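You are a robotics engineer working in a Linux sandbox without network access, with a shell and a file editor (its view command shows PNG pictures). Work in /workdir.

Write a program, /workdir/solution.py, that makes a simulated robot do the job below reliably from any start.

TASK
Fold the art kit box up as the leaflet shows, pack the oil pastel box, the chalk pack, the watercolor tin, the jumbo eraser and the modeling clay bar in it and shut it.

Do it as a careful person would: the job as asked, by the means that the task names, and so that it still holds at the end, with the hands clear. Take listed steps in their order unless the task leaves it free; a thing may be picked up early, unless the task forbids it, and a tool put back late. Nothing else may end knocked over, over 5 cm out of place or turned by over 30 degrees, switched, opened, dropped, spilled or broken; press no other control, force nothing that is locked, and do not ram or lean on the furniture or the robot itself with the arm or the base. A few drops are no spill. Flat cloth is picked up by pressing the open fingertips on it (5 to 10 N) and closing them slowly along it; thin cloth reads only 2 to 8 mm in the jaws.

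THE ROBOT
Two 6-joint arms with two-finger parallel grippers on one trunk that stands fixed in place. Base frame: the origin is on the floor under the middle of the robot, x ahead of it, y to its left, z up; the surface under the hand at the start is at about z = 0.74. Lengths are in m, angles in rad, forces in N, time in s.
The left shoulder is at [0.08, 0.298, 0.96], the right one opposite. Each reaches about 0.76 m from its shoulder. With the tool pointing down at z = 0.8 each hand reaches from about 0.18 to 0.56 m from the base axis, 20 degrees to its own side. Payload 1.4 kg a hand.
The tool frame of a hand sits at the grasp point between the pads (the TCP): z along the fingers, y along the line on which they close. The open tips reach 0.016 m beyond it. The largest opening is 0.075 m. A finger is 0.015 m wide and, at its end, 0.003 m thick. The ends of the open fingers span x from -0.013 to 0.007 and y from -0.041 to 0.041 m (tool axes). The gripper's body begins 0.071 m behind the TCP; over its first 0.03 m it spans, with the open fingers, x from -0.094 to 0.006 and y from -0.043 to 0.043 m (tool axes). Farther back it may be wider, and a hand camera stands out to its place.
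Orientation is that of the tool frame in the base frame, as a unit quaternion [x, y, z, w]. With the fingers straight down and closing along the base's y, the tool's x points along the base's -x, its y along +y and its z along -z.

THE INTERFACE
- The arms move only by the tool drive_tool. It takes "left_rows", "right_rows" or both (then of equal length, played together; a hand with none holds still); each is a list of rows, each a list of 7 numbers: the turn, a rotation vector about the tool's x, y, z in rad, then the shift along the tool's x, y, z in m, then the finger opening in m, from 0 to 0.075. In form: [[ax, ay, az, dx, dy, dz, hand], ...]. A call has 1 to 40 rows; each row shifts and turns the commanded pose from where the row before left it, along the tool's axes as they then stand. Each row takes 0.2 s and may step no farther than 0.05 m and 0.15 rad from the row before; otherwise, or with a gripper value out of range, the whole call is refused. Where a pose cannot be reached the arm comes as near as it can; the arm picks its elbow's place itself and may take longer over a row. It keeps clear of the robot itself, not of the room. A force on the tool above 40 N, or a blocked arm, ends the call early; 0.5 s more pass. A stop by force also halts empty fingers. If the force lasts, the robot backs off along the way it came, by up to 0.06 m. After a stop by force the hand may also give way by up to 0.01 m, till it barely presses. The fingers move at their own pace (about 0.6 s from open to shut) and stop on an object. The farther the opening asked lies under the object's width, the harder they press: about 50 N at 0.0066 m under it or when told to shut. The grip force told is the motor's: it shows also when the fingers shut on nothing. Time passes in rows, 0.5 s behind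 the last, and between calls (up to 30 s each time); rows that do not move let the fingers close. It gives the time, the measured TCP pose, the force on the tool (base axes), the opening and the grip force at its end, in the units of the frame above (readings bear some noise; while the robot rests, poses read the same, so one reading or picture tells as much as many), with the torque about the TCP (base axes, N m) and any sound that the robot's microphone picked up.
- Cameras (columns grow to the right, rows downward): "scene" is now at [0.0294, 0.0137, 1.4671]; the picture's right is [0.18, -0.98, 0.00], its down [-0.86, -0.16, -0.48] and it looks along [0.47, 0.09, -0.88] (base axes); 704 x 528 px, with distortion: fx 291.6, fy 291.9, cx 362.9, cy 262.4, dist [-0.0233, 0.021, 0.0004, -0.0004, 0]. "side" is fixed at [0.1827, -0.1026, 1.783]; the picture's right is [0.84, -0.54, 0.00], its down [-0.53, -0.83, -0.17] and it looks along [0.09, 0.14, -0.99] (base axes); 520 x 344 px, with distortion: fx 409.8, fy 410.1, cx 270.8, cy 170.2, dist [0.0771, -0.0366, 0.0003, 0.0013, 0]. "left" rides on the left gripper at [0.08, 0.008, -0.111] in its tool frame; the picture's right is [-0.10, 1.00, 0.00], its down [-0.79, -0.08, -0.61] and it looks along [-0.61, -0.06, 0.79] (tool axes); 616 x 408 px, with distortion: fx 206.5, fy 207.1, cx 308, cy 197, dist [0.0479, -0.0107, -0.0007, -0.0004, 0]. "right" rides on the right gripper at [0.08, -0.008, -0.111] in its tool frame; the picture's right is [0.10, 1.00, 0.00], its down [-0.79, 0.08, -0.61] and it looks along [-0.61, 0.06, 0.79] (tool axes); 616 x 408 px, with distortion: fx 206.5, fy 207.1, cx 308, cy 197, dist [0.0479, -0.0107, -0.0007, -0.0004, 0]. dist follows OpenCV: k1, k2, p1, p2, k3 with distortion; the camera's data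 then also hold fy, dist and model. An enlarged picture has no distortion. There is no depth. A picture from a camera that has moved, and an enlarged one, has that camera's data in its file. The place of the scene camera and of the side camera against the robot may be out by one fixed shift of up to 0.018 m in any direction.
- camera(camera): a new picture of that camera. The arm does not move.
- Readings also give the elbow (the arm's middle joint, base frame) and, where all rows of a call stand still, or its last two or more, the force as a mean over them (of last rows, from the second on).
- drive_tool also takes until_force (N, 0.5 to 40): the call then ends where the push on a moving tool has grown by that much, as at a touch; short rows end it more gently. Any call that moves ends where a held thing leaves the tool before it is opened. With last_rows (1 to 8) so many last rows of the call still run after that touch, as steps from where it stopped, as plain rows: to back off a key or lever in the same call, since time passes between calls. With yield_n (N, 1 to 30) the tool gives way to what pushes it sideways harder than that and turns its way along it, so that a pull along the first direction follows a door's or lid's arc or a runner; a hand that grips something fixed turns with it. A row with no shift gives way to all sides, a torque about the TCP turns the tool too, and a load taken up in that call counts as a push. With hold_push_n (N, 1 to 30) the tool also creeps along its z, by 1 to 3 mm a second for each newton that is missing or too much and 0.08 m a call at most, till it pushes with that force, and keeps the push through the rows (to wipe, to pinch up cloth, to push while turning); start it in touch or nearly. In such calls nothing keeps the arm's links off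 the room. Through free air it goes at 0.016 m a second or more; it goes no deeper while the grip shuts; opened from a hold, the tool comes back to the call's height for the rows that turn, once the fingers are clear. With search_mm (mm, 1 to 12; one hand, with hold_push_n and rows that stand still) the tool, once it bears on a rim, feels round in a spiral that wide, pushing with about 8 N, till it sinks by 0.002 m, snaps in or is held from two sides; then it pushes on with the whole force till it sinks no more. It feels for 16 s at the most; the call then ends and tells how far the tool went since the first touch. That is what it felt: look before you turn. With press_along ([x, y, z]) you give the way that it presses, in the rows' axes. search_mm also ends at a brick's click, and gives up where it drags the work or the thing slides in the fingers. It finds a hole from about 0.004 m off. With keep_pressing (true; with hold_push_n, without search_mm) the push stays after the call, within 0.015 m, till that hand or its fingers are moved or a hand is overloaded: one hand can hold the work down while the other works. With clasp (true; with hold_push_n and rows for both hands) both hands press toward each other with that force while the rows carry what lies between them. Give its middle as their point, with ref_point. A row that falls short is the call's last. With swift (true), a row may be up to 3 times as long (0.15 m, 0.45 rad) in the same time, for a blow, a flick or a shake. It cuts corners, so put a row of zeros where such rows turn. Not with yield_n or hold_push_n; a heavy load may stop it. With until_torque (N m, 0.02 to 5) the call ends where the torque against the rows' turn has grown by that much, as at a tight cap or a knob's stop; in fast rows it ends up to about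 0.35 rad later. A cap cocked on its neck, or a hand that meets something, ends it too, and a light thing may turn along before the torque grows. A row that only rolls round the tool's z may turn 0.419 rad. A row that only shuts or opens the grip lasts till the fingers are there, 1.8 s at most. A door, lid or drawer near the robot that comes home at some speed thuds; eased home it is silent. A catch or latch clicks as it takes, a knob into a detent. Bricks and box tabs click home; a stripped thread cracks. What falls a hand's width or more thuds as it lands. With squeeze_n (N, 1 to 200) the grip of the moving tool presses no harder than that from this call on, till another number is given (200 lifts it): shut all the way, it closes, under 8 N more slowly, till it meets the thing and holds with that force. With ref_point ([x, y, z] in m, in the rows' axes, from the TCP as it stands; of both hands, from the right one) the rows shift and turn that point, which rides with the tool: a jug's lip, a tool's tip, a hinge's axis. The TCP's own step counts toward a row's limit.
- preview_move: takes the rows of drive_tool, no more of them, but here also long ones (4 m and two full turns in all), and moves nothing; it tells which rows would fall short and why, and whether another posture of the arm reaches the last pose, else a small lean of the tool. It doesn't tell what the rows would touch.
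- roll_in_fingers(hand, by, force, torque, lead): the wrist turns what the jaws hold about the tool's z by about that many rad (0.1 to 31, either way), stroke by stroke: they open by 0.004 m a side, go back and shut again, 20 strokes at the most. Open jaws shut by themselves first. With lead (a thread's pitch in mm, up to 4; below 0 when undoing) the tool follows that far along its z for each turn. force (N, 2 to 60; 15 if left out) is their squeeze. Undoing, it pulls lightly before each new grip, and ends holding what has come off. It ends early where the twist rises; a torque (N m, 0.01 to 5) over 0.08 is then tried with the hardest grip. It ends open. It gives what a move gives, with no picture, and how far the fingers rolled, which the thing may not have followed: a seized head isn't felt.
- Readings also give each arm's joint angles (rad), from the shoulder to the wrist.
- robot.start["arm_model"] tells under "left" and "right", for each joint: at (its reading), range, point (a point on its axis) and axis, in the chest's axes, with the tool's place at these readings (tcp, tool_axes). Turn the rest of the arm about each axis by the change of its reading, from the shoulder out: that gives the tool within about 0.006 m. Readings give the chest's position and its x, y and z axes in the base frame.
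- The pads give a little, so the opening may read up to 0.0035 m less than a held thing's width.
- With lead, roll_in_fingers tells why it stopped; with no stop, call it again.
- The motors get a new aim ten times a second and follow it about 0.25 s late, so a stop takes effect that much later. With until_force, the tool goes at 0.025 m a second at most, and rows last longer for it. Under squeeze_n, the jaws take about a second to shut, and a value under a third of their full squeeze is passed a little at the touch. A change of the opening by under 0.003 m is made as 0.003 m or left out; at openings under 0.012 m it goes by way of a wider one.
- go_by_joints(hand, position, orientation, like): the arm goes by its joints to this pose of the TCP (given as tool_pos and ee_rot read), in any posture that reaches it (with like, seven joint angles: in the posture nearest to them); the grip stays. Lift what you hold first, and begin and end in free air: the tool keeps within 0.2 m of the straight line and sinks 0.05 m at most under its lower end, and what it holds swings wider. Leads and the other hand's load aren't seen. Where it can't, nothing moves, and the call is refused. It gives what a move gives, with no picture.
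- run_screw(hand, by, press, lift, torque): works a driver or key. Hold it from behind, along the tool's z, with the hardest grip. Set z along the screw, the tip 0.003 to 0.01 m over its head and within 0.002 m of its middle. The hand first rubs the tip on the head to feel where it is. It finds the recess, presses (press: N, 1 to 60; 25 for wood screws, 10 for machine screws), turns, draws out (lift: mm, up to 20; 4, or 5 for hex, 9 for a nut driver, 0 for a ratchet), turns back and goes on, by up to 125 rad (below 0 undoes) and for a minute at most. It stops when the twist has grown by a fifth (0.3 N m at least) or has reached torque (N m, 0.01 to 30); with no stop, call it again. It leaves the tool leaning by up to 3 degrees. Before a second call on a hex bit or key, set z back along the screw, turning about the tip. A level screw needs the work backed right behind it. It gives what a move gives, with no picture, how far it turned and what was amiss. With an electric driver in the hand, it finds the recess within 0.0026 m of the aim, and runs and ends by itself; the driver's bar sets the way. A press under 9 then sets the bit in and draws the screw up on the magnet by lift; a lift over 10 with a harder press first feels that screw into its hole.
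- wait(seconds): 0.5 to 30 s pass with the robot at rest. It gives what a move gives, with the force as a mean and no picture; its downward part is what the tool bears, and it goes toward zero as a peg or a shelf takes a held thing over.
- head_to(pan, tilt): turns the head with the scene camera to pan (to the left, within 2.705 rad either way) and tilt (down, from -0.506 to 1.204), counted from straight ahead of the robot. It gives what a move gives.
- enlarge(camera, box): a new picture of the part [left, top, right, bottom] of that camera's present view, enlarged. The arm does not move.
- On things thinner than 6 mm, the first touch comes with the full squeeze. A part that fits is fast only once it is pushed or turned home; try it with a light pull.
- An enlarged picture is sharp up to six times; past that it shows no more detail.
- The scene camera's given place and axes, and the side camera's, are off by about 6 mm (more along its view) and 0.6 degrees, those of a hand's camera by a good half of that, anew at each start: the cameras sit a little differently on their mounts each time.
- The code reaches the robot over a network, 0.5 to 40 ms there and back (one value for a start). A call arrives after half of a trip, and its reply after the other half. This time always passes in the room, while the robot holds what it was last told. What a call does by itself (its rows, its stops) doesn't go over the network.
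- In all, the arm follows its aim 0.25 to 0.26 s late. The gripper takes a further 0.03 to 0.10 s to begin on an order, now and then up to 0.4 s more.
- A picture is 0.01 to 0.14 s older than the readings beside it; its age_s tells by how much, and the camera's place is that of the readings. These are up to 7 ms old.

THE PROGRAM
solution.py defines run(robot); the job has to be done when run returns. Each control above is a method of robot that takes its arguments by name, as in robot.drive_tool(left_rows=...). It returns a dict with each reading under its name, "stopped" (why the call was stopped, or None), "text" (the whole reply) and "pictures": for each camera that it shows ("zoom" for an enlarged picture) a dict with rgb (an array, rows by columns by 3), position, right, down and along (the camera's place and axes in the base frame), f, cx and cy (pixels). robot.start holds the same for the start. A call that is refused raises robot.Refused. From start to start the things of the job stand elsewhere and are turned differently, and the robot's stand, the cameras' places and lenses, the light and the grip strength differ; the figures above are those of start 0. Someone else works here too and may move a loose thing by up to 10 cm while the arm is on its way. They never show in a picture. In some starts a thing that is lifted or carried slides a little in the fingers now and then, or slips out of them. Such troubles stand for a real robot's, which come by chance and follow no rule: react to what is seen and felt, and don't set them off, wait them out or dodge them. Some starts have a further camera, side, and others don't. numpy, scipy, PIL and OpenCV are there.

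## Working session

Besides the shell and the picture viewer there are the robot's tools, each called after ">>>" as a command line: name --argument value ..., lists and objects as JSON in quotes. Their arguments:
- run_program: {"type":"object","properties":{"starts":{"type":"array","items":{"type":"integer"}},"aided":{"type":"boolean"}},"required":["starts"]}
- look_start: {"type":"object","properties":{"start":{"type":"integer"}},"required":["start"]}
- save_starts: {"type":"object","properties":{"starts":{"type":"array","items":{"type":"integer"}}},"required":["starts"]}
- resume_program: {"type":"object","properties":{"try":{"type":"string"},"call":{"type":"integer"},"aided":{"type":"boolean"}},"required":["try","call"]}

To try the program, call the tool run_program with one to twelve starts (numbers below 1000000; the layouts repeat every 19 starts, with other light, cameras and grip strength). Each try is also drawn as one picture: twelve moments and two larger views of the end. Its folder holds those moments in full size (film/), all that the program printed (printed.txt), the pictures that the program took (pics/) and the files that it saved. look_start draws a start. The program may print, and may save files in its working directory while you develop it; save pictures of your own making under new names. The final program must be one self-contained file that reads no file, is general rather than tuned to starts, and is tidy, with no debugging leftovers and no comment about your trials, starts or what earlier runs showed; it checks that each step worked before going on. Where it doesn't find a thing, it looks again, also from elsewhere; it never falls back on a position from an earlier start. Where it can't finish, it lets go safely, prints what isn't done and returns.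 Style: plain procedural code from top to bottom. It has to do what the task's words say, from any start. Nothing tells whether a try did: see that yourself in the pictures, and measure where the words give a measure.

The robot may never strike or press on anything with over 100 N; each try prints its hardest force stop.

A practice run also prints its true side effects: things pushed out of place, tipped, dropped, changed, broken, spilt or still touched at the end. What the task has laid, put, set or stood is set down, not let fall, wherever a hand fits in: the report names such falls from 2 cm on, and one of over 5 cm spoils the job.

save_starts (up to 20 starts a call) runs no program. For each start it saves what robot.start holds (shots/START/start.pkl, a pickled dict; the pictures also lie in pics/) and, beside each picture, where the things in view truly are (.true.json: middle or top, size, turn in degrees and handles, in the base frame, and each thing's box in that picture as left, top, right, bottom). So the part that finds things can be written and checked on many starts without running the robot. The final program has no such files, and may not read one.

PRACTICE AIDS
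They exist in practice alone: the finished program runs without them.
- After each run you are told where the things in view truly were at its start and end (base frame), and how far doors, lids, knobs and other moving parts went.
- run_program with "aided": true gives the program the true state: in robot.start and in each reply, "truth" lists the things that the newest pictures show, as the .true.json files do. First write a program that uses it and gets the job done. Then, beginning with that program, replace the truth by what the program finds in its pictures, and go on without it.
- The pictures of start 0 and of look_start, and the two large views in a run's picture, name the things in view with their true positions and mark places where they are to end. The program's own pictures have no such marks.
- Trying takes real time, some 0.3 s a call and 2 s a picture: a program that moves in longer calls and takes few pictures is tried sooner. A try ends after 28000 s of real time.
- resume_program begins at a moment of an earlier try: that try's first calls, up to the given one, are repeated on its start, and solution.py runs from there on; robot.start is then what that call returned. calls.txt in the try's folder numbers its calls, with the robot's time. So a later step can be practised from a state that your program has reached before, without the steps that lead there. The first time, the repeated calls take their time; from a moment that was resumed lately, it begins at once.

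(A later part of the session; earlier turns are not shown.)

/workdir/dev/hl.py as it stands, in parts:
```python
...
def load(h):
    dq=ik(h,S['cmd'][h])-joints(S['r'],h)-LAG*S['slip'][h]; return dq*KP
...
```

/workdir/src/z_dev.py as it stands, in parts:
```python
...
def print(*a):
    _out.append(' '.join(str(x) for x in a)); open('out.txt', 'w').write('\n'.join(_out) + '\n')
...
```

```bash
cd /workdir; cat src/e_fold.py; cat src/z_dev.py; cat src/x2.py
```

```text
# ---------------------------------------------------------------- folding

def pad(point, out, along, lean, slant, yaw=0, w=75, force=(0, 0, 0)):
    """The pad of the finger on the side `out` at a point. The tool's x lies about along `along`;
    the wrist leans by `lean` toward `out` and by `slant` toward `along`."""
    out, along = swing(yaw, out, along), swing(yaw, along, -out)
    down = swing(slant, -Z, -along)
    R = axes(swing(lean, down, -out), swing(slant, along, -Z))
    return stop(point, R, w, force, np.sign(R[:, 1] @ out))


def press_on(hand, spot, R, force):
    """Set the shut fingers gently on a spot and lean on it."""
    spot = spot + S['floor'][hand] * Z
    move(hand, *[stop(spot + z * Z, R) for z in (9, 6.5, 4, 1.5, -1)], stop(spot, R, force=force))
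    return lambda f: stop(spot, R, force=f)


def stroke(ways, spots, force, step=30):
    """Of these ways (cost, hand, stops) take the best, while the other hand holds the box on one of the spots."""
    cost, hand, stops, spot, R, gap = choose(ways, spots, force, box_cloud(S['angles']))
    print('plan', round(cost, 2), hand, ints(in_box(carry(stops['near'][0]['T'], TIP))), (S['box'][:3, :3].T @ stops['near'][0]['T'][:3, [0, 2]]).T.round(2).tolist(), spot, R[:, [0, 2]].T.round(2).tolist(), round(gap, 3))
    holder = OTHER[hand]
    travel({hand: stops['near'][0], holder: stop(spot + 12 * Z, R)})
    hold = press_on(holder, spot, R, force * Z)
    if 'land' in stops:
        move(hand, *stops['land'], step=3)
    go({hand: stops['push'], holder: [hold(force * Z), hold(force)]}, step); st('push')
    for part in np.array_split(stops['fold'], S.get('parts', 1)):
        move(hand, *part, step=step); st('fold')
        if S.get('spy'): S['spy'](hand, holder)
    if 'seat' in stops:
        move(hand, *stops['seat'][:6], step=8, squeeze_n=14); st('seat')
        for p in stops['seat'][6:]:
            move(hand, p, step=8, rest=1); st('seat')
        move(hand, stops['leave'][0], squeeze_n=200); st('seat')
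    go({hand: stops['leave'], holder: [hold(force * [0.5, 0.5, 1]), hold(force * Z)]})
    move(holder, hold(0 * Z), raised(hold(0 * Z), 10)); st('off')


def lift_ways(out, hinge, length, places, radial, tangential, top):
    """Ways to catch the edge of a flat panel with the tip of a pad and bend it up by `top` degrees."""
    def stops(hand, along, place, slant):
        def at(angle, force=(0, 0, 0), off=0, up=0):
            point = (hinge + off) * out + place * np.cross(Z, out) + length * swing(angle, out)
            return pad(point + (up + S['floor'][hand]) * Z, out, along, 6, slant, 12 * np.sign(slant), 75, force)

        def pushing(angle, share=1):
            return at(angle, share * (min(0.2 + angle / 18, 1) * tangential * swing(angle + 90, out)
                                      - radial * swing(angle, out)))

        return dict(near=[at(0, off=9, up=12)], land=[at(0, off=9, up=-1.5)],
                    push=[at(0, -2 * Z, off=3, up=-1), at(0, -2 * Z - radial * out, up=-1)],
                    fold=[pushing(a) for a in np.linspace(0, top, 8)[1:]],
                    leave=[pushing(0.7 * top, 0.4), at(top / 2), at(top / 2, off=10)])

    return [(abs(slant - 4) / 25 + abs(place) / 100, hand, stops(hand, s * np.cross(Z, out), place, slant))
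            for hand in HANDS for s in (1, -1) for place in places for slant in (8, 15, -8)]


def side_stops(hand, out, along, v, slant, now):
    """A pad catches the edge of a side wall, which stands at `now` degrees, and presses it nearly flat on the floor."""
    edge = 52.6
    height = edge * np.sin(np.radians(now))
    depth = min(height, 12)

    def at(angle, force=(0, 0, 0), off=0, up=0, w=75):
        radius = edge - (depth + 2) * (angle > 90)
        point = (SIDE_U + off) * out + v * V + radius * swing(angle, out) - depth * (angle <= 90) * Z
        return pad(point + (up + S['floor'][hand]) * Z, out, along, 6, slant, 12 * np.sign(slant), w, force)

    def pushing(angle, radial, tangential):
        force = tangential * swing(angle + 90, out) - radial * swing(angle, out)
        return at(angle, force, up=2 * (angle > 90), w=np.interp(angle, [75, 120], [75, 34]))

    down = 2 * Z * (height <= depth)
    return dict(near=[at(now, off=9, up=12)], land=[at(now, off=9, up=-1.5)],
                push=[at(now, -down, off=3, up=-1), at(now, -down / 2 - 5 * out, up=-1)],
                fold=[pushing(a, np.clip(5 / np.tan(np.radians(a)), 1.5, 8), min(1 + (a - now) / 4, 5.3))
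                      for a in np.r_[now + 8:124:12]]
                + [pushing(133, 2, 6.5), pushing(141, 3, 11), pushing(149, 3, 15)] + [pushing(156, 3, 17)] * 8,
                leave=[pushing(135, 1, 5), pushing(110, 0, 2), at(80, w=40), at(80, off=12, up=5, w=40)])


def floor_spots(out, depths, widths=(-30, 0, 30)):
    """Spots on the box's floor, so far toward `out`; the farther, the better."""
    return [(*(d * out + w * np.cross(Z, out) + CARD * Z), (max(depths) - d) / 200 + abs(w) / 100)
            for d in depths for w in widths]


def fold_side(side):
    out, now = U if side == 'far' else -U, S['angles'][side]
    if now < 5:
        stroke(lift_ways(out, SIDE_U, 52.6, (-35, 0, 35), 9.5, 5.5, 42), floor_spots(out, (-20, 5, 30)), 5.5 * out - 18 * Z)
    else:
        stroke([(abs(slant - 4) / 25 + abs(v) / 100, hand, side_stops(hand, out, along, v, slant, now))
                for hand in HANDS for along in (V, -V) for v in (-35, 0, 35) for slant in (8, 16, 24, -8, -16)],
               floor_spots(out, (-70, -45, -20)), 3 * out - 14 * Z)


def ear_stops(out, end, along, lean, slant, roll):
    """The outer finger sweeps the ear in, the inner one takes over, and both pinch it against its wall."""
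    R = axes(swing(lean, swing(slant, -Z, -along), -out), swing(roll, swing(slant, along, -Z), out))
    middle = 103 + 12 * np.tan(np.radians(lean))
    lead = 5 + 20 * np.tan(np.radians(45 - slant)) if along @ end > 0 else 6

    def at(u, v, z, w, push=0, angle=0):
        return stop(u * out + (v + lead) * end + z * Z, R, w, push * swing(angle, -out, -end))

    return dict(near=[at(126, 126, 65, 70)], push=[at(126, 126, 20, 70), at(100, 128, 18, 60)],
                fold=[at(84, 130, 18, 56, 1), at(68, 126, 18, 46, 1.2, 25), at(56, 112, 20, 38, 1.2, 55),
                      at(50, 82, 24, 38, 1.2, 90), at(54, 112, 24, 42), at(62, 140, 24, 50), at(118, 140, 26, 66),
                      at(116, 116, 28, 70, 1, 60), at(113, 92, 32, 72, 1.5, 80),
                      at(112, 75, 32, 68, 1.5, 90), at(middle, 58, 31, 55, 1.2, 90),
                      at(middle, 48, 30, 35, 0.6, 90)] + [at(middle, 48, 30, 17)] * 3,
                leave=[at(middle, 58, 30, 55), at(111, 80, 32, 70), at(112, 102, 34, 72), at(112, 106, 78, 72)])


def fold_ear(side, which):
    out, end = U if side == 'far' else -U, V if which == 'front' else -V
    stroke([(max(5 - lean, 0) / 10 + max(lean - 5, 0) / 20 + abs(roll) / 25 + abs(tilt - (30 if s > 0 else 10)) / 20, hand,
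             ear_stops(out, end, s * end, lean, s * tilt, roll))
            for hand in HANDS for s in (1, -1) for lean in (0, -8, 8, -16, 16) for tilt in (25, 15, 35, 5, -5)
            for roll in (0, -15, 15)],
           [(*(u * out + v * end + CARD * Z), np.hypot(u, v) / 150) for u in (-50, 0) for v in (-50, -10)], -12 * Z, 15)


def inner_wall(u, front, top, inner, radius):
    """A point on the inner wall, so far from its crease."""
    return (u * U + FRONT_V * V + CARD / 2 * Z + WALL * swing(front, V) + 6.4 * swing(front + top, V)
            + radius * swing(front + top + inner, V))


def crease_stops(hand, along, u, slant):
    """A pad on the edge of the inner wall buckles the crease at the top of the front wall, which stays low."""
    now = [S['angles'][name] for name in ('front', 'top', 'inner')]
    height = inner_wall(u, *now, 50.2)[2] - CARD / 2
    depth = min(height, 12)

    def at(front, top, inner, force=(0, 0), off=0, up=0):
        past = front + top + inner > 90
        point = inner_wall(u, front, top, inner, 50.2 - depth * past) - (depth + CARD / 2) * (not past) * Z
        return pad(point + off * V + (up + S['floor'][hand]) * Z, V, along, 4, slant, 12 * np.sign(slant), 75, [0, *force])

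    down = -2 * (height <= depth)
    folds = [(14, 8, 7, (-5, 1.5)), (22, 13, 12, (-7, -0.5)), (25, 28, 13, (-7, -2)), (26, 45, 13, (-5.5, -2)),
             (27, 62, 12, (-4.5, -1.5)), (27, 82, 11, (-4.2, -2)), (24, 98, 11, (-3.8, -3.2)),
             (20, 110, 11, (-3.3, -4.3))]
    return dict(near=[at(*now, off=9, up=12)], land=[at(*now, off=9, up=-1.5)],
                push=[at(*now, (0, down), 3, -1), at(*now, (-4, down / 2), 0, -1)],
                fold=[at(*fold) for fold in folds if sum(fold[:3]) > sum(now) + 5],
                leave=[at(18, 75, 8, (-2, 0)), at(10, 48, 2, off=8), at(10, 48, 2, off=12, up=25)])


def raise_stops(hand, along, u, slant):
    """A pad against the creased top of the front wall stands that wall up."""
    now = [S['angles'][name] for name in ('front', 'top', 'inner')]
    outside = max(inner_wall(u, *now, r)[1] for r in (0, 53)) + 10

    def at(v, z, force=(0, 0, 0)):
        return pad([u, v, z + S['floor'][hand]], V, along, 5, slant, 0, 75, force)

    def pushing(angle, inward):
        _, v, z = inner_wall(u, angle, 0, 0, -6.4)
        return at(v + 1.5 + 15 / np.tan(np.radians(angle)) * (angle > 85), max(z - 17, 3), max(2 - angle / 30, 0) * Z - inward * V)

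    first = max(now[0] + 8, 22)
    low = max(WALL * np.sin(np.radians(first)) - 15.5, 3)
    return dict(near=[at(outside, 45)], push=[at(outside, low), at(outside - 15, low, -V)],
                fold=[pushing(first, 5), pushing(first, 9), pushing(first, 9)]
                + [pushing(a, np.interp(a, [40, 70], [9, 6.5])) for a in np.linspace(first, 82, 7)[1:]],
                leave=[pushing(62, 3), pushing(45, 0), at(146, 40), at(150, 100)])


def roll_stops(hand, along, u, slant):
    """One finger takes the inner wall up, over and down; the other backs the front wall; then both pinch."""
    def at(front, top, inner, lean, w, force=(0, 0), off=0):
        angle = front + top + inner
        point = inner_wall(u, front, top, inner, 50) - 14 * swing(max(angle, 101 - lean), V) + off * V
        point += (4.5 if angle < 130 else 1.5) * swing(max(angle, 90 - lean) - 90, V)
        return pad(point + S['floor'][hand] * Z, -V, along, -lean, slant, 0, w, [0, *force])

    now = [S['angles'][name] for name in ('front', 'top', 'inner')]
    folds = [(54, 56, 3, 25, 10, (-0.8, -0.2)), (68, 62, 4, 25, 30, (-1.6, -0.8)), (80, 68, 6, 25, 50, (-2, -1.8)),
             (87, 78, 8, 24, 58, (-1.6, -3.5)), (89, 92, 12, 20, 57, (-0.5, -6)), (90, 98, 26, 14, 50, (0.5, -6.5)),
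             (90, 95, 48, 7, 39, (1, -5)), (90, 88, 74, 0, 23, (1, -4))]
    R = S['box'][:3, :3].T @ pad(0 * Z, -V, along, 0, slant)['T'][:3, :3]
    pinch, free = stop([u, 88.4, 21], R, 0, -4 * Z), stop([u, 88.4, 12], R, 30)
    return dict(near=[raised(at(*now, 25, 0, off=15), 25)], push=[at(*now, 25, 0, off=15), at(*now, 25, 0)],
                fold=[at(*fold) for fold in folds if sum(fold[:3]) > sum(now) + 5],
                seat=[pinch] * 6 + [stop([u, 88.4, 10], R, 0, -push * Z) for push in (12, 18, 24)],
                leave=[pinch, free, free, raised(free, 65), raised(free, 100)])


def fold_front():
    if S['angles']['front'] + S['angles']['top'] / 2 < 3:
        stroke(lift_ways(V, FRONT_V, 109.7, (-25, 0, 25), 6, 3, 42), floor_spots(V, (-20, 5, 30)), 3 * V - 18 * Z)
    elif S['angles']['top'] < 25:
        stroke([(abs(slant - 4) / 25 + abs(u) / 60, hand, crease_stops(hand, along, u, slant))
                for hand in HANDS for along in (U, -U) for u in (-25, 0, 25) for slant in (8, 16, -8, -16)],
               floor_spots(V, (-50, -25, 0)), 3.5 * V - 18 * Z, 15)
    elif S['angles']['front'] < 30:
        stroke([(abs(slant) / 20 + abs(u) / 60, hand, raise_stops(hand, along, u, slant))
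                for hand in HANDS for along in (U, -U) for u in (-25, 0, 25) for slant in (0, 10, -10, 20, -20)],
               floor_spots(V, (-60, -40, -20)), 3 * V - 18 * Z, 15)
    else:
        stroke([(abs(slant) / 20 + abs(u) / 60, hand, roll_stops(hand, along, u, slant))
                for hand in HANDS for along in (U, -U) for u in (-25, 0, 25) for slant in (0, 10, -10, 20, -20)],
               floor_spots(V, (-65, -45)), 2 * V - 18 * Z, 15)

# ================================================================ DEV ONLY
import pickle, time
np.set_printoptions(precision=3, suppress=True, linewidth=200)
LOG = []; _out = []
def print(*a):
    _out.append(' '.join(str(x) for x in a)); open('out.txt', 'w').write('\n'.join(_out) + '\n')
NAMES = {'left side': 'far', 'right side': 'near', 'left front ear': 'far front', 'right front ear': 'near front', 'left back ear': 'far back',
         'right back ear': 'near back', 'front wall': 'front', 'wall top': 'top', 'inner wall': 'inner', 'back wall': 'back', 'lid': 'lid',
         'left lid wing': 'far wing', 'right lid wing': 'near wing', 'lid flap': 'flap'}
TRUTH = {}; TRUE = {n: 0 for n in NAMES.values()}
def note(name, r, kw):
    for t in r.get('truth') or []:
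        n = t['name'].replace('art kit box ', ''); TRUTH[n] = t
        if n in NAMES and not S.get('mock'): TRUE[NAMES[n]] = t['now']
    LOG.append(dict(name=name, kw=kw, told={h: T.copy() for h, T in S.get('told', {}).items()}, r={k: v for k, v in r.items() if k != 'pictures'}))
    odd = [l for l in r.get('text', '').split('\n') if any(w in l for w in ('sound', 'click', 'thud', 'heard', 'out of reach', 'left the tool'))]
    if odd and name != 'start': print('   !', len(LOG) - 1, [l[:150] for l in odd])
_call = call
def call(name, **kw):
    r = _call(name, **kw); note(name, r, kw); return r
def true_box():
    if 'mockbox' in S: return S['mockbox']
    t = TRUTH['art kit box']; a = [np.radians(t['yaw'] - 180)]
    T = {t['name'].replace('art kit box ', ''): t for t in LOG[-1]['r'].get('truth') or []}
    if 'right side' in T: a.append(np.arctan2(-T['right side']['axis'][0], T['right side']['axis'][1]))
    if 'front wall' in T: a.append(np.arctan2(T['front wall']['axis'][1], T['front wall']['axis'][0]))
    return pose(turn(2, np.angle(np.exp(1j * np.array(a)).sum())), [*t['centre'][:2], 0.74])
def true_look(cam='side'):
    call('camera', camera=cam); S['box'] = true_box(); S['angles'] = dict(TRUE)
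def felt(h):
    q = joints_for(h, read_pose(h)); tau = STIFFNESS * (joints_for(h, S['told'][h]) - q - LAG * S['slip'][h])
    pts, ax, T = chain(h, q); J = np.cross(ax, carry(T, S['aim'][h]['at']) - pts); W = 1 / (STIFFNESS * LAG)
    return S['box'][:3, :3].T @ np.linalg.lstsq(J * W[:, None], tau * W, rcond=None)[0]
def ints(a): return '[' + ' '.join(f'{x:.0f}' for x in a) + ']'
def st(tag, hands=HANDS):
    r = S['reading']; s = f"{len(LOG)-1} {tag}"
    for h in hands:
        d = S['aim'][h]; c = in_box(carry(d['T'], d['at']))
        if np.abs(c[:2]).max() < 380 and c[2] < 180 or len(hands) == 1:
            s += f" |{h[0]} {ints(fingertip(h))} e{ints(fingertip(h) - c)} F{ints(felt(h))} w{r[h + '_gripper_width'] * 1000:.0f}"
    T = {t['name'].replace('art kit box ', ''): t for t in LOG[-1]['r'].get('truth') or []}; b = T.get('art kit box')
    if b and hands: s += f" |box {ints(in_box(b['centre']))} {b['yaw'] - 180:.0f} {b['tilt']}"
    seen = S.setdefault('seen', {}); ch = {n: a for n, a in TRUE.items() if abs(a - seen.get(n, 0)) > 0.9}; seen.update(ch)
    print(s, ' '.join(f"{n.replace(' ', '_')}={a:.0f}" for n, a in ch.items()))
def bp():
    P = true_box(); return f"box {P[0,3]:.3f} {P[1,3]:.3f} {np.degrees(np.arctan2(P[1,0], P[0,0])):.0f} " + ' '.join(f"{n.replace(' ', '_')}={a:.0f}" for n, a in TRUE.items() if abs(a) > 0.9)
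def resync(h):
    start_from_reading(h); C = S['told'][h]
    call('go_by_joints', hand=h, position=C[:3, 3].tolist(), orientation=Rotation.from_matrix(C[:3, :3]).as_quat().tolist(), like=np.insert(joints_for(h, C), 2, 0).tolist())
def dev_begin(robot):
    S.update(robot=robot, reading=robot.start, told={}, aim={}, slip={}); note('start', robot.start, {})
    S['offset'] = {'right': np.radians([0.84, -1.54, 0.95, -2.16, 1.28, 0.8]), 'left': np.radians([-0.6, -1.26, 0.94, -1.12, -0.98, 0.21])}
    S['sag'] = {'right': np.radians([0, 0.11, 0.13, 0.47, 0, 0]), 'left': np.radians([0, 0.09, 0.08, 0.59, 0, 0])}
    S['floor'] = {'left': 0, 'right': -3.5}
    for h in HANDS: start_from_reading(h)
    if robot.start['time'] > 1:
        for h in HANDS: resync(h)
    else: call('head_to', pan=-0.2, tilt=1.15)
    true_look()
def project(p, P):
    d = np.asarray(P, float) - p['position']; z = d @ p['along']; x = d @ p['right'] / z; y = d @ p['down'] / z
    return np.stack([p['cx'] + p['f'] * x, p['cy'] + p.get('fy', p['f']) * y], -1)
def zoom(cam, P=(0, 0, 20), half=0.2):
    p = S.get(cam) if cam == 'side' or cam == 'scene' else None
    p = S[cam] = p or call('camera', camera=cam)['pictures'][cam]; P = in_room(P); u, v = project(p, P)
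    w = half * p['f'] / ((P - p['position']) @ p['along']); H, W = p['rgb'].shape[:2]; h = w * H / W
    u = np.clip(u, w, W - w); v = np.clip(v, h, H - h)
    return call('enlarge', camera=cam, box=[int(u - w), int(v - h), int(u + w), int(v + h)])
def run(robot):
    if type(robot).__name__ == 'Mock': MOCK(robot)
    dev_begin(robot)
    try: main()
    except Trouble as e: print('TROUBLE', len(LOG) - 1, e)
    print(bp()); pickle.dump(LOG, open('log.pkl', 'wb'))
def MOCK(robot):
    S['mock'] = True
def assume(**k):
    if S.get('mock'): TRUE.update({n.replace('_', ' '): a for n, a in k.items()})
    S['angles'] = dict(TRUE); S['box'] = true_box()
def known(**k):
    for n, a in k.items():
        n = n.replace('_', ' ')
        if S.get('mock') or n not in {NAMES.get(t) for t in TRUTH}: TRUE[n] = a
    S['angles'] = dict(TRUE)
def main():
    known(far=84, near=85, near_front=82, near_back=83, far_front=83, far_back=82, front=8)
    S['parts'] = 3
    fold_front(); assume(front=10, top=50, inner=1)
    fold_front(); assume(front=42, top=50, inner=1)
    S['parts'] = 8
    fold_front()
    travel({h: parked(h) for h in HANDS}); true_look(); zoom('side'); zoom('scene')
```

```bash
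cd /workdir; cat dev/o.sh dev/at.py dev/zooms.sh dev/mock.py dev/peek.sh; cat runs/065_start9/out.txt; python3 dev/at.py runs/065_start9 12 20; ls runs/065_start9 runs/065_start9/pics
```

```text
#!/bin/bash
cd /workdir; d=$(ls -dt runs/*|head -1); echo $d; cut -c1-${1:-230} $d/out.txt
"""call number in calls.txt for a log index"""
import sys, pickle
d=sys.argv[1]; L=pickle.load(open(d+'/log.pkl','rb')); C=[l.split() for l in open(d+'/calls.txt') if l[0].isdigit() or l.strip()[0].isdigit()]
C=[c for c in C if c[-1]!='preview_move']; off=len(C)-len(L)
for i in sys.argv[2:]: print('log',i,L[int(i)]['name'],L[int(i)]['r'].get('time'),'-> call',C[int(i)+off])
#!/bin/bash
cd /workdir; d=$(ls -dt runs/*|head -1); python3 - <<EOT
import sys, glob; sys.path.insert(0,'dev'); from viz import *
z=sorted(glob.glob('$d/pics/*_zoom.png'))[-${1:-4}:]; montage(z,'/tmp/m.png',cols=${2:-2},w=${3:-620}); print(z)
EOT
"""dry run: perfect tracking, reports joint-limit trouble"""
import sys, pickle, runpy, os, json, glob; sys.path.insert(0,'/workdir/dev')
from kin import *
exec(open('/workdir/dev/guard.py').read())
class Refused(Exception): pass
class Mock:
    Refused=Refused
    def __init__(s,start):
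        s.start=start; s.r={k:v for k,v in start.items() if k!='pictures'}; s.T={h:read(start,h) for h in SIGN}; s.n=0; s.t=0
    def reply(s,**k):
        s.n+=1; r=dict(s.r); r['time']=round(s.t,1); r['text']=''; r['stopped']=None; r['pictures']={}
        for h in SIGN:
            r[h+'_tool_pos']=list(s.T[h][:3,3]); r[h+'_ee_rot']=list(Rot.from_matrix(s.T[h][:3,:3]).as_quat()); q=ik(h,s.T[h])
            if q is not None: r[h+'_joint angles']=list(np.insert(q,2,0))
        r.update(k)
        if hasattr(s,'G'): s.G(r)
        return r
    def drive_tool(s,left_rows=None,right_rows=None,**k):
        bad={}
        for i in range(len(left_rows or right_rows)):
            for h,rows in (('left',left_rows),('right',right_rows)):
                if not rows: continue
                a=rows[i]; s.T[h]=s.T[h]@pose(Rot.from_rotvec(a[:3]).as_matrix(),a[3:6]); s.r[h+'_gripper_width']=a[6]
                if margin(h,s.T[h])<0.005: bad[h+' LIMIT']=(ik(h,s.T[h]),s.T[h][:3,3])
                elif body_gap(h,s.T[h],a[6])<0.006: bad[h+' BODY']=min(bad.get(h+' BODY',1),round(body_gap(h,s.T[h],a[6]),3))
            if all(ik(h,s.T[h]) is not None for h in SIGN):
                g=arm_gap(s.T['left'],s.r['left_gripper_width'],s.T['right'],s.r['right_gripper_width'])
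                if g<0.008: bad['ARMS']=min(bad.get('ARMS',1),round(g,3))
        if bad: sys.stdout.write(f'call {s.n+1} {bad}\n')
        s.t+=0.2*len(left_rows or right_rows)+0.5
        return s.reply()
    def go_by_joints(s,hand,position,orientation,**k):
        s.T[hand]=pose(Rot.from_quat(orientation).as_matrix(),position); return s.reply()
    def camera(s,camera): return s.reply(pictures={camera:s.start['pictures'][camera]})
    def enlarge(s,camera,box): return s.reply(pictures={'zoom':s.start['pictures'][camera]})
    def preview_move(s,**k): return {'text':''}
    def head_to(s,**k): return s.reply()
    def wait(s,**k): return s.reply()
if __name__=='__main__':
    st=pickle.load(open(f'/workdir/shots/{sys.argv[1]}/start.pkl','rb'))
    st['truth']=[t for f in glob.glob(f'/workdir/shots/*/pics/*.true.json')+glob.glob(f'/workdir/shots/{sys.argv[1]}/pics/*.true.json') for t in json.load(open(f))['things']]
    if len(sys.argv)>3:
        log=pickle.load(open(sys.argv[2]+'/log.pkl','rb')); st.update([e for e in log[:int(sys.argv[3])+1] if 'left_tool_pos' in e['r']][-1]['r'])
    os.makedirs('/tmp/mock',exist_ok=True); os.chdir('/tmp/mock'); m=Mock(st)
    runpy.run_path('/workdir/solution.py')['run'](m); print('mock ok',m.n,'calls',round(m.t),'s'); os.system('grep -E \'plan|TROUBLE\' out.txt | head -20')
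#!/bin/bash
# peek.sh x y z half : zoom pictures about a room point, no motion
cat > /workdir/solution.py <<EOT
import numpy as np
def run(robot):
    P = np.array([$1, $2, $3])
    for cam in ('side', 'scene', 'left', 'right'):
        p = robot.camera(camera=cam)['pictures'][cam]; d = P - p['position']; z = d @ p['along']
        if z < 0.02: continue
        u, v = p['cx'] + p['f'] * (d @ p['right']) / z, p['cy'] + p['f'] * (d @ p['down']) / z
        H, W = p['rgb'].shape[:2]; w = min(max($4 * p['f'] / z, W / 12), W / 2); h = w * H / W
        if not (-w < u < W + w and -h < v < H + h): continue
        u = np.clip(u, w, W - w); v = np.clip(v, h, H - h)
        robot.enlarge(camera=cam, box=[int(u - w), int(v - h), int(u + w), int(v + h)])
EOT
plan 0.73 left [7 173 17] [[-0.97, -0.21, -0.14], [0.15, -0.04, -0.99]] [  0. -50.   3.] [[-1.0, 0.0, 0.0], [0.0, 0.14, -0.99]] 0.026
7 push |l [-1 200 3] e[-1 -1 1] F[0 -4 -0] w75 |r [-2 -49 3] e[-2 1 3] F[-0 4 -19] w0 |box [-0 0 1] -9 0 far=83 near=86 far_front=82 near_front=82 far_back=82 near_back=83 front=7
8 fold |l [-1 165 66] e[-1 1 5] F[0 -7 -3] w75 |r [-2 -49 2] e[-2 1 3] F[-0 4 -19] w0 |box [-0 0 1] -9 0 front=29 top=20 inner=14
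9 fold |l [0 115 65] e[0 -3 -0] F[-0 -4 -3] w74 |r [-2 -49 3] e[-2 1 3] F[-0 4 -19] w0 |box [-0 0 1] -9 0 top=84 inner=12
10 fold |l [0 105 50] e[0 -3 1] F[0 -3 -6] w74 |r [-2 -49 3] e[-2 1 3] F[-0 4 -19] w0 |box [-0 0 1] -9 0 far_front=86 front=22 top=111 inner=10
12 off |l [-0 185 71] e[-0 1 0] F[0 -0 -1] w74 |r [-4 -51 8] e[-4 -1 -2] F[0 -0 -1] w0 |box [-0 0 1] -9 0 far_front=83 front=12 top=56 inner=1
plan 0.86 left [-25 138 48] [[-1.0, 0.0, 0.0], [0.0, -0.09, -1.0]] [  0. -20.   3.] [[-0.94, 0.32, 0.09], [0.0, 0.28, -0.96]] 0.024
15 push |l [-26 154 4] e[-1 -6 -0] F[0 -0 -1] w74 |r [-2 -20 3] e[-2 -0 4] F[-0 3 -18] w0 |box [-0 0 1] -9 0 
16 fold |l [-24 140 14] e[1 -2 10] F[1 -9 -4] w75 |r [-2 -20 3] e[-2 -0 4] F[-0 3 -18] w0 |box [-0 0 1] -9 0 front=19 top=66
17 fold |l [-25 130 31] e[0 4 4] F[0 -9 -2] w75 |r [-2 -20 3] e[-2 -0 4] F[-0 3 -18] w0 |box [-0 0 1] -9 0 front=40 top=60
18 fold |l [-24 90 49] e[1 -10 12] F[-0 -6 -4] w75 |r [-2 -20 4] e[-2 -0 4] F[-0 3 -19] w0 |box [-0 0 1] -9 0 near=84 far_front=97 near_front=96 front=91 top=53
20 off |l [-25 149 100] e[-0 -1 0] F[0 -0 -2] w74 |r [-3 -22 7] e[-3 -2 -2] F[0 0 -2] w0 |box [-0 0 1] -9 0 near_front=82 front=43
plan 0.85 left [-0 145 105] [[-0.98, -0.0, -0.17], [0.16, -0.42, -0.89]] [  0. -45.   3.] [[-1.0, -0.01, 0.07], [-0.07, 0.12, -0.99]] 0.025
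23 push |l [-2 128 81] e[-2 -2 0] F[-0 1 1] w0 |r [-0 -46 2] e[-0 -1 3] F[-0 2 -18] w0 |box [-0 0 1] -9 0 far_front=83
24 fold |l [-1 108 85] e[-1 -2 -0] F[0 -0 0] w10 |r [-0 -46 2] e[-0 -1 3] F[-0 2 -18] w0 |box [-0 0 1] -9 0 front=53 top=57
25 fold |l [-2 81 83] e[-2 -3 1] F[0 -1 -1] w30 |r [-0 -46 2] e[-0 -1 3] F[-0 2 -18] w0 |box [-0 0 1] -9 0 far=82 far_front=84 near_front=85 front=64 top=69
26 fold |l [-2 60 74] e[-2 -4 -0] F[0 -1 -1] w50 |r [-0 -46 2] e[-0 -1 3] F[-0 2 -18] w0 |box [-0 0 1] -9 0 far_front=86 near_front=86 front=71 top=81 inner=4
27 fold |l [-1 64 68] e[-1 11 6] F[1 -5 -5] w58 |r [-0 -46 2] e[-0 -1 3] F[-0 2 -17] w0 |box [-0 0 1] -9 0 far_front=83 near_front=83 front=56 top=63 inner=1
28 fold |l [-15 72 17] e[-15 22 -31] F[0 -1 0] w58 |r [-0 -46 2] e[-0 -1 3] F[-0 2 -18] w0 |box [-0 0 1] -8 0 front=33 top=65 inner=4
29 fold |l [-14 79 12] e[-14 25 -23] F[0 -1 -2] w50 |r [-0 -46 2] e[-0 -1 3] F[-0 2 -18] w0 |box [-0 0 1] -8 0 front=35 top=71
30 fold |l [-14 91 8] e[-14 28 -18] F[0 -2 -2] w39 |r [-0 -46 2] e[-0 -1 3] F[-0 2 -18] w0 |box [-0 0 1] -8 0 front=39 top=74
31 fold |l [-13 98 16] e[-13 26 -5] F[1 -2 -5] w24 |r [-0 -46 2] e[-0 -1 3] F[-0 2 -18] w0 |box [1 0 1] -9 0 front=55 top=64 inner=1
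32 seat |l [-12 110 18] e[-12 22 -3] F[1 -2 -6] w23 |r [-0 -46 2] e[-0 -1 3] F[-0 2 -18] w0 |box [1 0 1] -9 0 top=62
33 seat |l [-12 109 18] e[-12 21 8] F[1 -2 -17] w23 |r [-0 -46 2] e[-0 -1 3] F[-0 2 -17] w0 |box [1 0 1] -9 0 
34 seat |l [-12 109 18] e[-12 21 8] F[1 -1 -22] w24 |r [-0 -46 2] e[-0 -1 3] F[-0 2 -17] w0 |box [1 0 1] -9 0 front=54 top=64
35 seat |l [-14 111 15] e[-14 22 5] F[0 -1 -27] w24 |r [-0 -46 2] e[-0 -1 3] F[-0 2 -17] w0 |box [1 0 1] -9 0 
36 seat |l [-12 98 32] e[-12 9 11] F[2 -1 -9] w7 |r [-0 -46 2] e[-0 -1 3] F[-0 2 -18] w0 |box [1 0 1] -9 0 far=81 far_front=87 near_front=87 front=78 top=26 inner=-5
38 off |l [2 97 109] e[2 9 -3] F[-0 -1 1] w30 |r [-2 -47 6] e[-2 -2 -4] F[0 0 2] w0 |box [1 0 1] -9 0 near=82 far_front=83 near_front=82 front=43 top=55 inner=0
box 0.395 -0.121 -9 far=81 near=82 far_front=83 near_front=82 far_back=82 near_back=83 front=43 top=55
log 12 drive_tool 329.3 -> call ['240', '329.3', 's', 'drive_tool']
log 20 drive_tool 345.4 -> call ['256', '345.4', 's', 'drive_tool']
runs/065_start9:
calls.txt
film
film.png
log.pkl
out.txt
pics
printed.txt
solution.py

runs/065_start9/pics:
261_side.json
261_side.png
338_side.json
338_side.png
339_side.json
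339_side.png
340_zoom.json
340_zoom.png
341_scene.json
341_scene.png
342_zoom.json
342_zoom.png
```

```bash
cd /workdir; python3 - <<'E'
import json,glob
t=json.load(open(sorted(glob.glob('shots/9/pics/*scene*.true.json'))[0]))
for x in (t if isinstance(t,list) else t.get('things',t)):
    print(x)
E
cat runs/064_start9/out.txt; cat runs/063_start9/out.txt | tail -22
```

```text
{'name': 'art kit box', 'centre': [0.394, -0.123, 0.741], 'size': [0.223, 0.183, 0.003], 'yaw': 172.0, 'tilt': 0, 'foot_top_z': [0.74, 0.743], 'box': [364, 205, 449, 295]}
{'name': 'oil pastel box', 'centre': [0.494, 0.243, 0.754], 'size': [0.09, 0.05, 0.018], 'yaw': -76.0, 'tilt': 0, 'foot_top_z': [0.745, 0.763], 'box': [231, 194, 274, 224]}
{'name': 'art kit box inside', 'top': [0.394, -0.125, 0.743], 'size': [0.196, 0.146], 'yaw': 172.0}
{'name': 'chalk pack', 'centre': [0.416, 0.239, 0.755], 'size': [0.085, 0.044, 0.021], 'yaw': -80.0, 'tilt': 0, 'foot_top_z': [0.745, 0.766], 'box': [230, 224, 271, 251]}
{'name': 'watercolor tin', 'centre': [0.347, 0.213, 0.753], 'size': [0.1, 0.04, 0.017], 'yaw': -76.0, 'tilt': 0, 'foot_top_z': [0.745, 0.762], 'box': [235, 251, 283, 279]}
{'name': 'jumbo eraser', 'centre': [0.281, 0.212, 0.754], 'size': [0.062, 0.026, 0.018], 'yaw': -80.0, 'tilt': 0, 'foot_top_z': [0.745, 0.763], 'box': [241, 284, 272, 302]}
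{'name': 'modeling clay bar', 'centre': [0.227, 0.188, 0.755], 'size': [0.075, 0.028, 0.02], 'yaw': -76.0, 'tilt': 0, 'foot_top_z': [0.745, 0.765], 'box': [245, 305, 285, 328]}
{'name': 'art kit box right side', 'centre': [0.257, -0.105, 0.741], 'moves': 'turns', 'axis': [0.13, 0.99, 0.0], 'pivot': [0.284, -0.108, 0.741], 'now': 0.0, 'shut_open': [90.0, 0.0], 'box': [362, 286, 447, 319]}
{'name': 'art kit box right front ear', 'centre': [0.273, 0.012, 0.741], 'handles': [[0.28, 0.034, 0.741]], 'moves': 'turns', 'axis': [0.99, -0.13, 0.0], 'pivot': [0.268, -0.017, 0.741], 'now': -0.0, 'shut_open': [90.0, 0.0], 'box': [336, 285, 365, 309]}
{'name': 'art kit box front wall', 'centre': [0.41, -0.006, 0.741], 'moves': 'turns', 'axis': [0.99, -0.13, 0.0], 'pivot': [0.406, -0.032, 0.741], 'now': -0.0, 'shut_open': [90.0, 0.0], 'box': [339, 212, 370, 287]}
{'name': 'art kit box wall top', 'centre': [0.414, 0.024, 0.741], 'moves': 'turns', 'axis': [0.99, -0.13, 0.0], 'pivot': [0.413, 0.02, 0.741], 'now': -0.0, 'shut_open': [90.0, 0.0], 'box': [336, 248, 345, 283]}
{'name': 'supplies mat', 'centre': [0.366, 0.223, 0.742], 'size': [0.14, 0.34, 0.005], 'yaw': -78.0, 'tilt': 0, 'foot_top_z': [0.74, 0.745], 'box': [222, 193, 299, 337]}
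{'name': 'art kit box right back ear', 'centre': [0.242, -0.221, 0.741], 'handles': [[0.243, -0.244, 0.741]], 'moves': 'turns', 'axis': [-0.99, 0.13, 0.0], 'pivot': [0.245, -0.192, 0.741], 'now': 0.0, 'shut_open': [90.0, 0.0], 'box': [446, 296, 475, 320]}
{'name': 'art kit box inner wall', 'centre': [0.418, 0.053, 0.741], 'handles': [[0.42, 0.071, 0.741]], 'moves': 'turns', 'axis': [0.99, -0.13, 0.0], 'pivot': [0.414, 0.027, 0.741], 'now': -0.0, 'shut_open': [90.0, 0.0], 'box': [314, 199, 342, 282]}
{'name': 'art kit box back wall', 'centre': [0.378, -0.24, 0.741], 'moves': 'turns', 'axis': [-0.99, 0.13, 0.0], 'pivot': [0.382, -0.214, 0.741], 'now': -0.0, 'shut_open': [90.0, 0.0], 'box': [448, 208, 473, 298]}
{'name': 'art kit box left front ear', 'centre': [0.546, -0.025, 0.741], 'handles': [[0.539, -0.001, 0.741]], 'moves': 'turns', 'axis': [0.99, -0.13, 0.0], 'pivot': [0.543, -0.054, 0.741], 'now': -0.0, 'shut_open': [90.0, 0.0]}
plan 2.42 left [-50 179 94] [[-0.91, 0.0, -0.42], [0.38, -0.42, -0.82]] [  0. -45.   3.] [[-1.0, 0.0, 0.0], [-0.0, -0.0, -1.0]] 0.039
6 push |l [-51 165 67] e[-1 1 -2] F[-0 0 1] w0 |r [-0 -44 2] e[-0 1 3] F[-0 2 -18] w0 |box [-0 0 1] -9 0 far=82 near=84 far_front=83 near_front=82 far_back=82 near_back=83 front=44 top=8 inner=1
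7 fold |l [-45 87 36] e[5 -2 15] F[2 -1 -8] w8 |r [-0 -44 2] e[-0 1 2] F[-0 2 -18] w0 |box [-0 0 1] -9 0 far=88 near=88 near_front=90 front=90 top=68 inner=112
plan seat [55.  87.5 58. ] [[-0.46, 0.86, 0.24], [-0.24, 0.14, -0.96]] 0.033
10 over |l [-45 87 36] e[5 -2 15] F[2 -1 -7] w8 |r [54 90 73] e[-1 3 1] F[0 -0 1] w0 |box [-0 0 2] -9 0 far_front=90
11 8 |l [-45 87 36] e[5 -2 15] F[2 -1 -7] w8 |r [54 90 56] e[-1 3 1] F[0 -0 -7] w0 |box [-0 0 2] -9 0 
12 14 |l [-45 87 36] e[5 -2 15] F[2 -1 -7] w8 |r [55 90 56] e[-0 3 2] F[0 -0 -13] w0 |box [-0 0 2] -9 0 
13 20 |l [-45 87 36] e[5 -2 15] F[2 -1 -7] w8 |r [54 91 57] e[-1 3 2] F[-0 -1 -19] w0 |box [-0 0 2] -9 0 
14 26 |l [-45 87 36] e[5 -1 15] F[2 -1 -7] w8 |r [54 90 56] e[-1 2 2] F[-0 -1 -25] w0 |box [-0 0 2] -9 0 
15 up |l [-45 87 36] e[5 -1 15] F[2 -1 -7] w8 |r [50 88 74] e[-5 0 -5] F[1 -1 1] w0 |box [1 0 2] -9 0 
16 off |l [-49 93 108] e[1 4 -3] F[-0 -0 1] w30 |r [49 87 75] e[-6 -0 -5] F[1 -1 1] w0 |box [-9 2 2] -4 0 far=86 far_front=84 near_front=86 front=51 top=39 inner=67
box 0.385 -0.118 -4 far=86 near=88 far_front=84 near_front=86 far_back=81 near_back=83 front=51 top=39 inner=67 far_wing=1
28 push |l [-1 4 7] e[-1 -6 4] F[1 0 -14] w0 |r [100 -135 16] e[-0 -1 -2] F[-0 -0 1] w60 |box [-0 0 1] -9 0 far_back=-13
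29 fold |l [-0 5 7] e[-0 -5 4] F[1 0 -14] w0 |r [108 -54 28] e[3 -0 -2] F[-0 0 -1] w17 |box [-0 0 1] -9 0 far_back=157
31 off |l [-2 10 11] e[-2 0 -2] F[1 -0 -2] w0 |r [113 -112 77] e[1 0 -1] F[0 0 0] w72 |box [-0 0 1] -9 0 far_back=82
plan 0.59 left [7 174 16] [[-0.97, -0.21, -0.14], [0.16, -0.07, -0.98]] [ 0. 30.  3.] [[-0.76, 0.64, 0.14], [-0.12, 0.07, -0.99]] 0.025
36 push |l [-4 201 -1] e[-4 -1 -0] F[1 -6 -2] w75 |r [-1 29 3] e[-1 -1 3] F[-0 3 -18] w0 |box [-0 0 1] -9 0 
37 fold |l [-3 172 73] e[-3 -1 -1] F[0 -6 -2] w75 |r [-1 29 3] e[-1 -1 3] F[-0 3 -17] w0 |box [-0 0 1] -9 0 front=29 top=14 inner=13
39 off |l [-5 204 35] e[-5 -0 -5] F[-0 0 2] w74 |r [-3 27 6] e[-3 -3 -3] F[0 0 1] w0 |box [-0 0 1] -9 0 front=8 top=-0 inner=0
plan 0.62 left [7 173 16] [[-0.97, -0.21, -0.14], [0.15, -0.04, -0.99]] [  0. -20.   3.] [[-0.94, 0.32, 0.09], [0.0, 0.28, -0.96]] 0.025
43 push |l [-0 200 2] e[-0 -0 1] F[0 -3 -1] w74 |r [-0 -19 3] e[-0 1 4] F[-0 3 -18] w0 |box [-0 0 1] -9 0 front=7
44 fold |l [2 63 91] e[2 -1 2] F[0 -4 -5] w30 |r [-0 -20 3] e[-0 0 4] F[-0 3 -18] w0 |box [-0 0 1] -9 0 far=82 near=83 far_front=104 near_front=108 front=92 top=23 inner=13
46 off |l [1 180 88] e[1 -1 -2] F[0 -0 -1] w40 |r [-2 -22 9] e[-2 -2 -1] F[-0 1 -2] w0 |box [-0 0 1] -9 0 far_front=83 near_front=82 front=44 top=8 inner=1
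plan 0.85 left [-0 179 94] [[-0.98, -0.0, -0.17], [0.16, -0.42, -0.89]] [  0. -45.   3.] [[-1.0, -0.01, 0.07], [-0.07, 0.12, -0.99]] 0.024
49 push |l [1 162 68] e[1 -2 -1] F[0 0 -0] w0 |r [-1 -46 2] e[-1 -1 3] F[-0 2 -18] w0 |box [-0 0 1] -9 0 
50 fold |l [-0 111 94] e[-0 -4 -0] F[-0 -1 1] w10 |r [-1 -46 2] e[-1 -1 3] F[-0 2 -18] w0 |box [-0 0 1] -9 0 near=82 far_front=86 near_front=87 front=75 top=9
51 fold |l [-1 60 89] e[-1 -3 2] F[1 -3 -4] w35 |r [-1 -46 2] e[-1 -1 3] F[-0 2 -18] w0 |box [-0 0 1] -9 0 far_front=104 near_front=107 front=92 top=27 inner=13
52 fold |l [1 51 73] e[1 -2 7] F[0 -0 -7] w58 |r [-1 -46 2] e[-1 -1 3] F[-0 2 -18] w0 |box [-0 0 1] -9 0 far_front=99 near_front=100 top=50 inner=16
53 fold |l [1 52 42] e[1 -3 5] F[1 1 -8] w50 |r [-1 -46 2] e[-1 -1 3] F[-0 2 -18] w0 |box [-0 0 1] -9 0 far=84 near=84 far_front=94 near_front=94 front=91 top=46 inner=74
54 fold |l [0 67 33] e[0 -6 13] F[1 1 -6] w26 |r [-0 -46 2] e[-0 -1 3] F[-0 2 -18] w0 |box [-0 0 1] -9 0 far=85 near=85 far_front=89 near_front=89 front=89 top=43 inner=102
55 fold |l [3 84 33] e[3 -5 12] F[1 0 -7] w18 |r [-1 -46 2] e[-1 -1 3] F[-0 2 -18] w0 |box [1 0 1] -9 0 far=86 near=86 top=44 inner=112
56 fold |l [3 88 32] e[3 -0 11] F[1 -0 -7] w9 |r [-1 -46 2] e[-1 -1 3] F[-0 2 -18] w0 |box [1 0 1] -9 0 far=87 near=87 front=91 top=54 inner=123
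58 off |l [2 89 111] e[2 1 0] F[0 -0 -1] w30 |r [-3 -47 5] e[-3 -2 -4] F[1 0 2] w0 |box [1 0 1] -9 0 far=85 far_front=83 near_front=85 front=50 top=25 inner=62
box 0.395 -0.121 -9 far=85 near=87 far_front=83 near_front=85 far_back=82 near_back=83 front=50 top=25 inner=62
```

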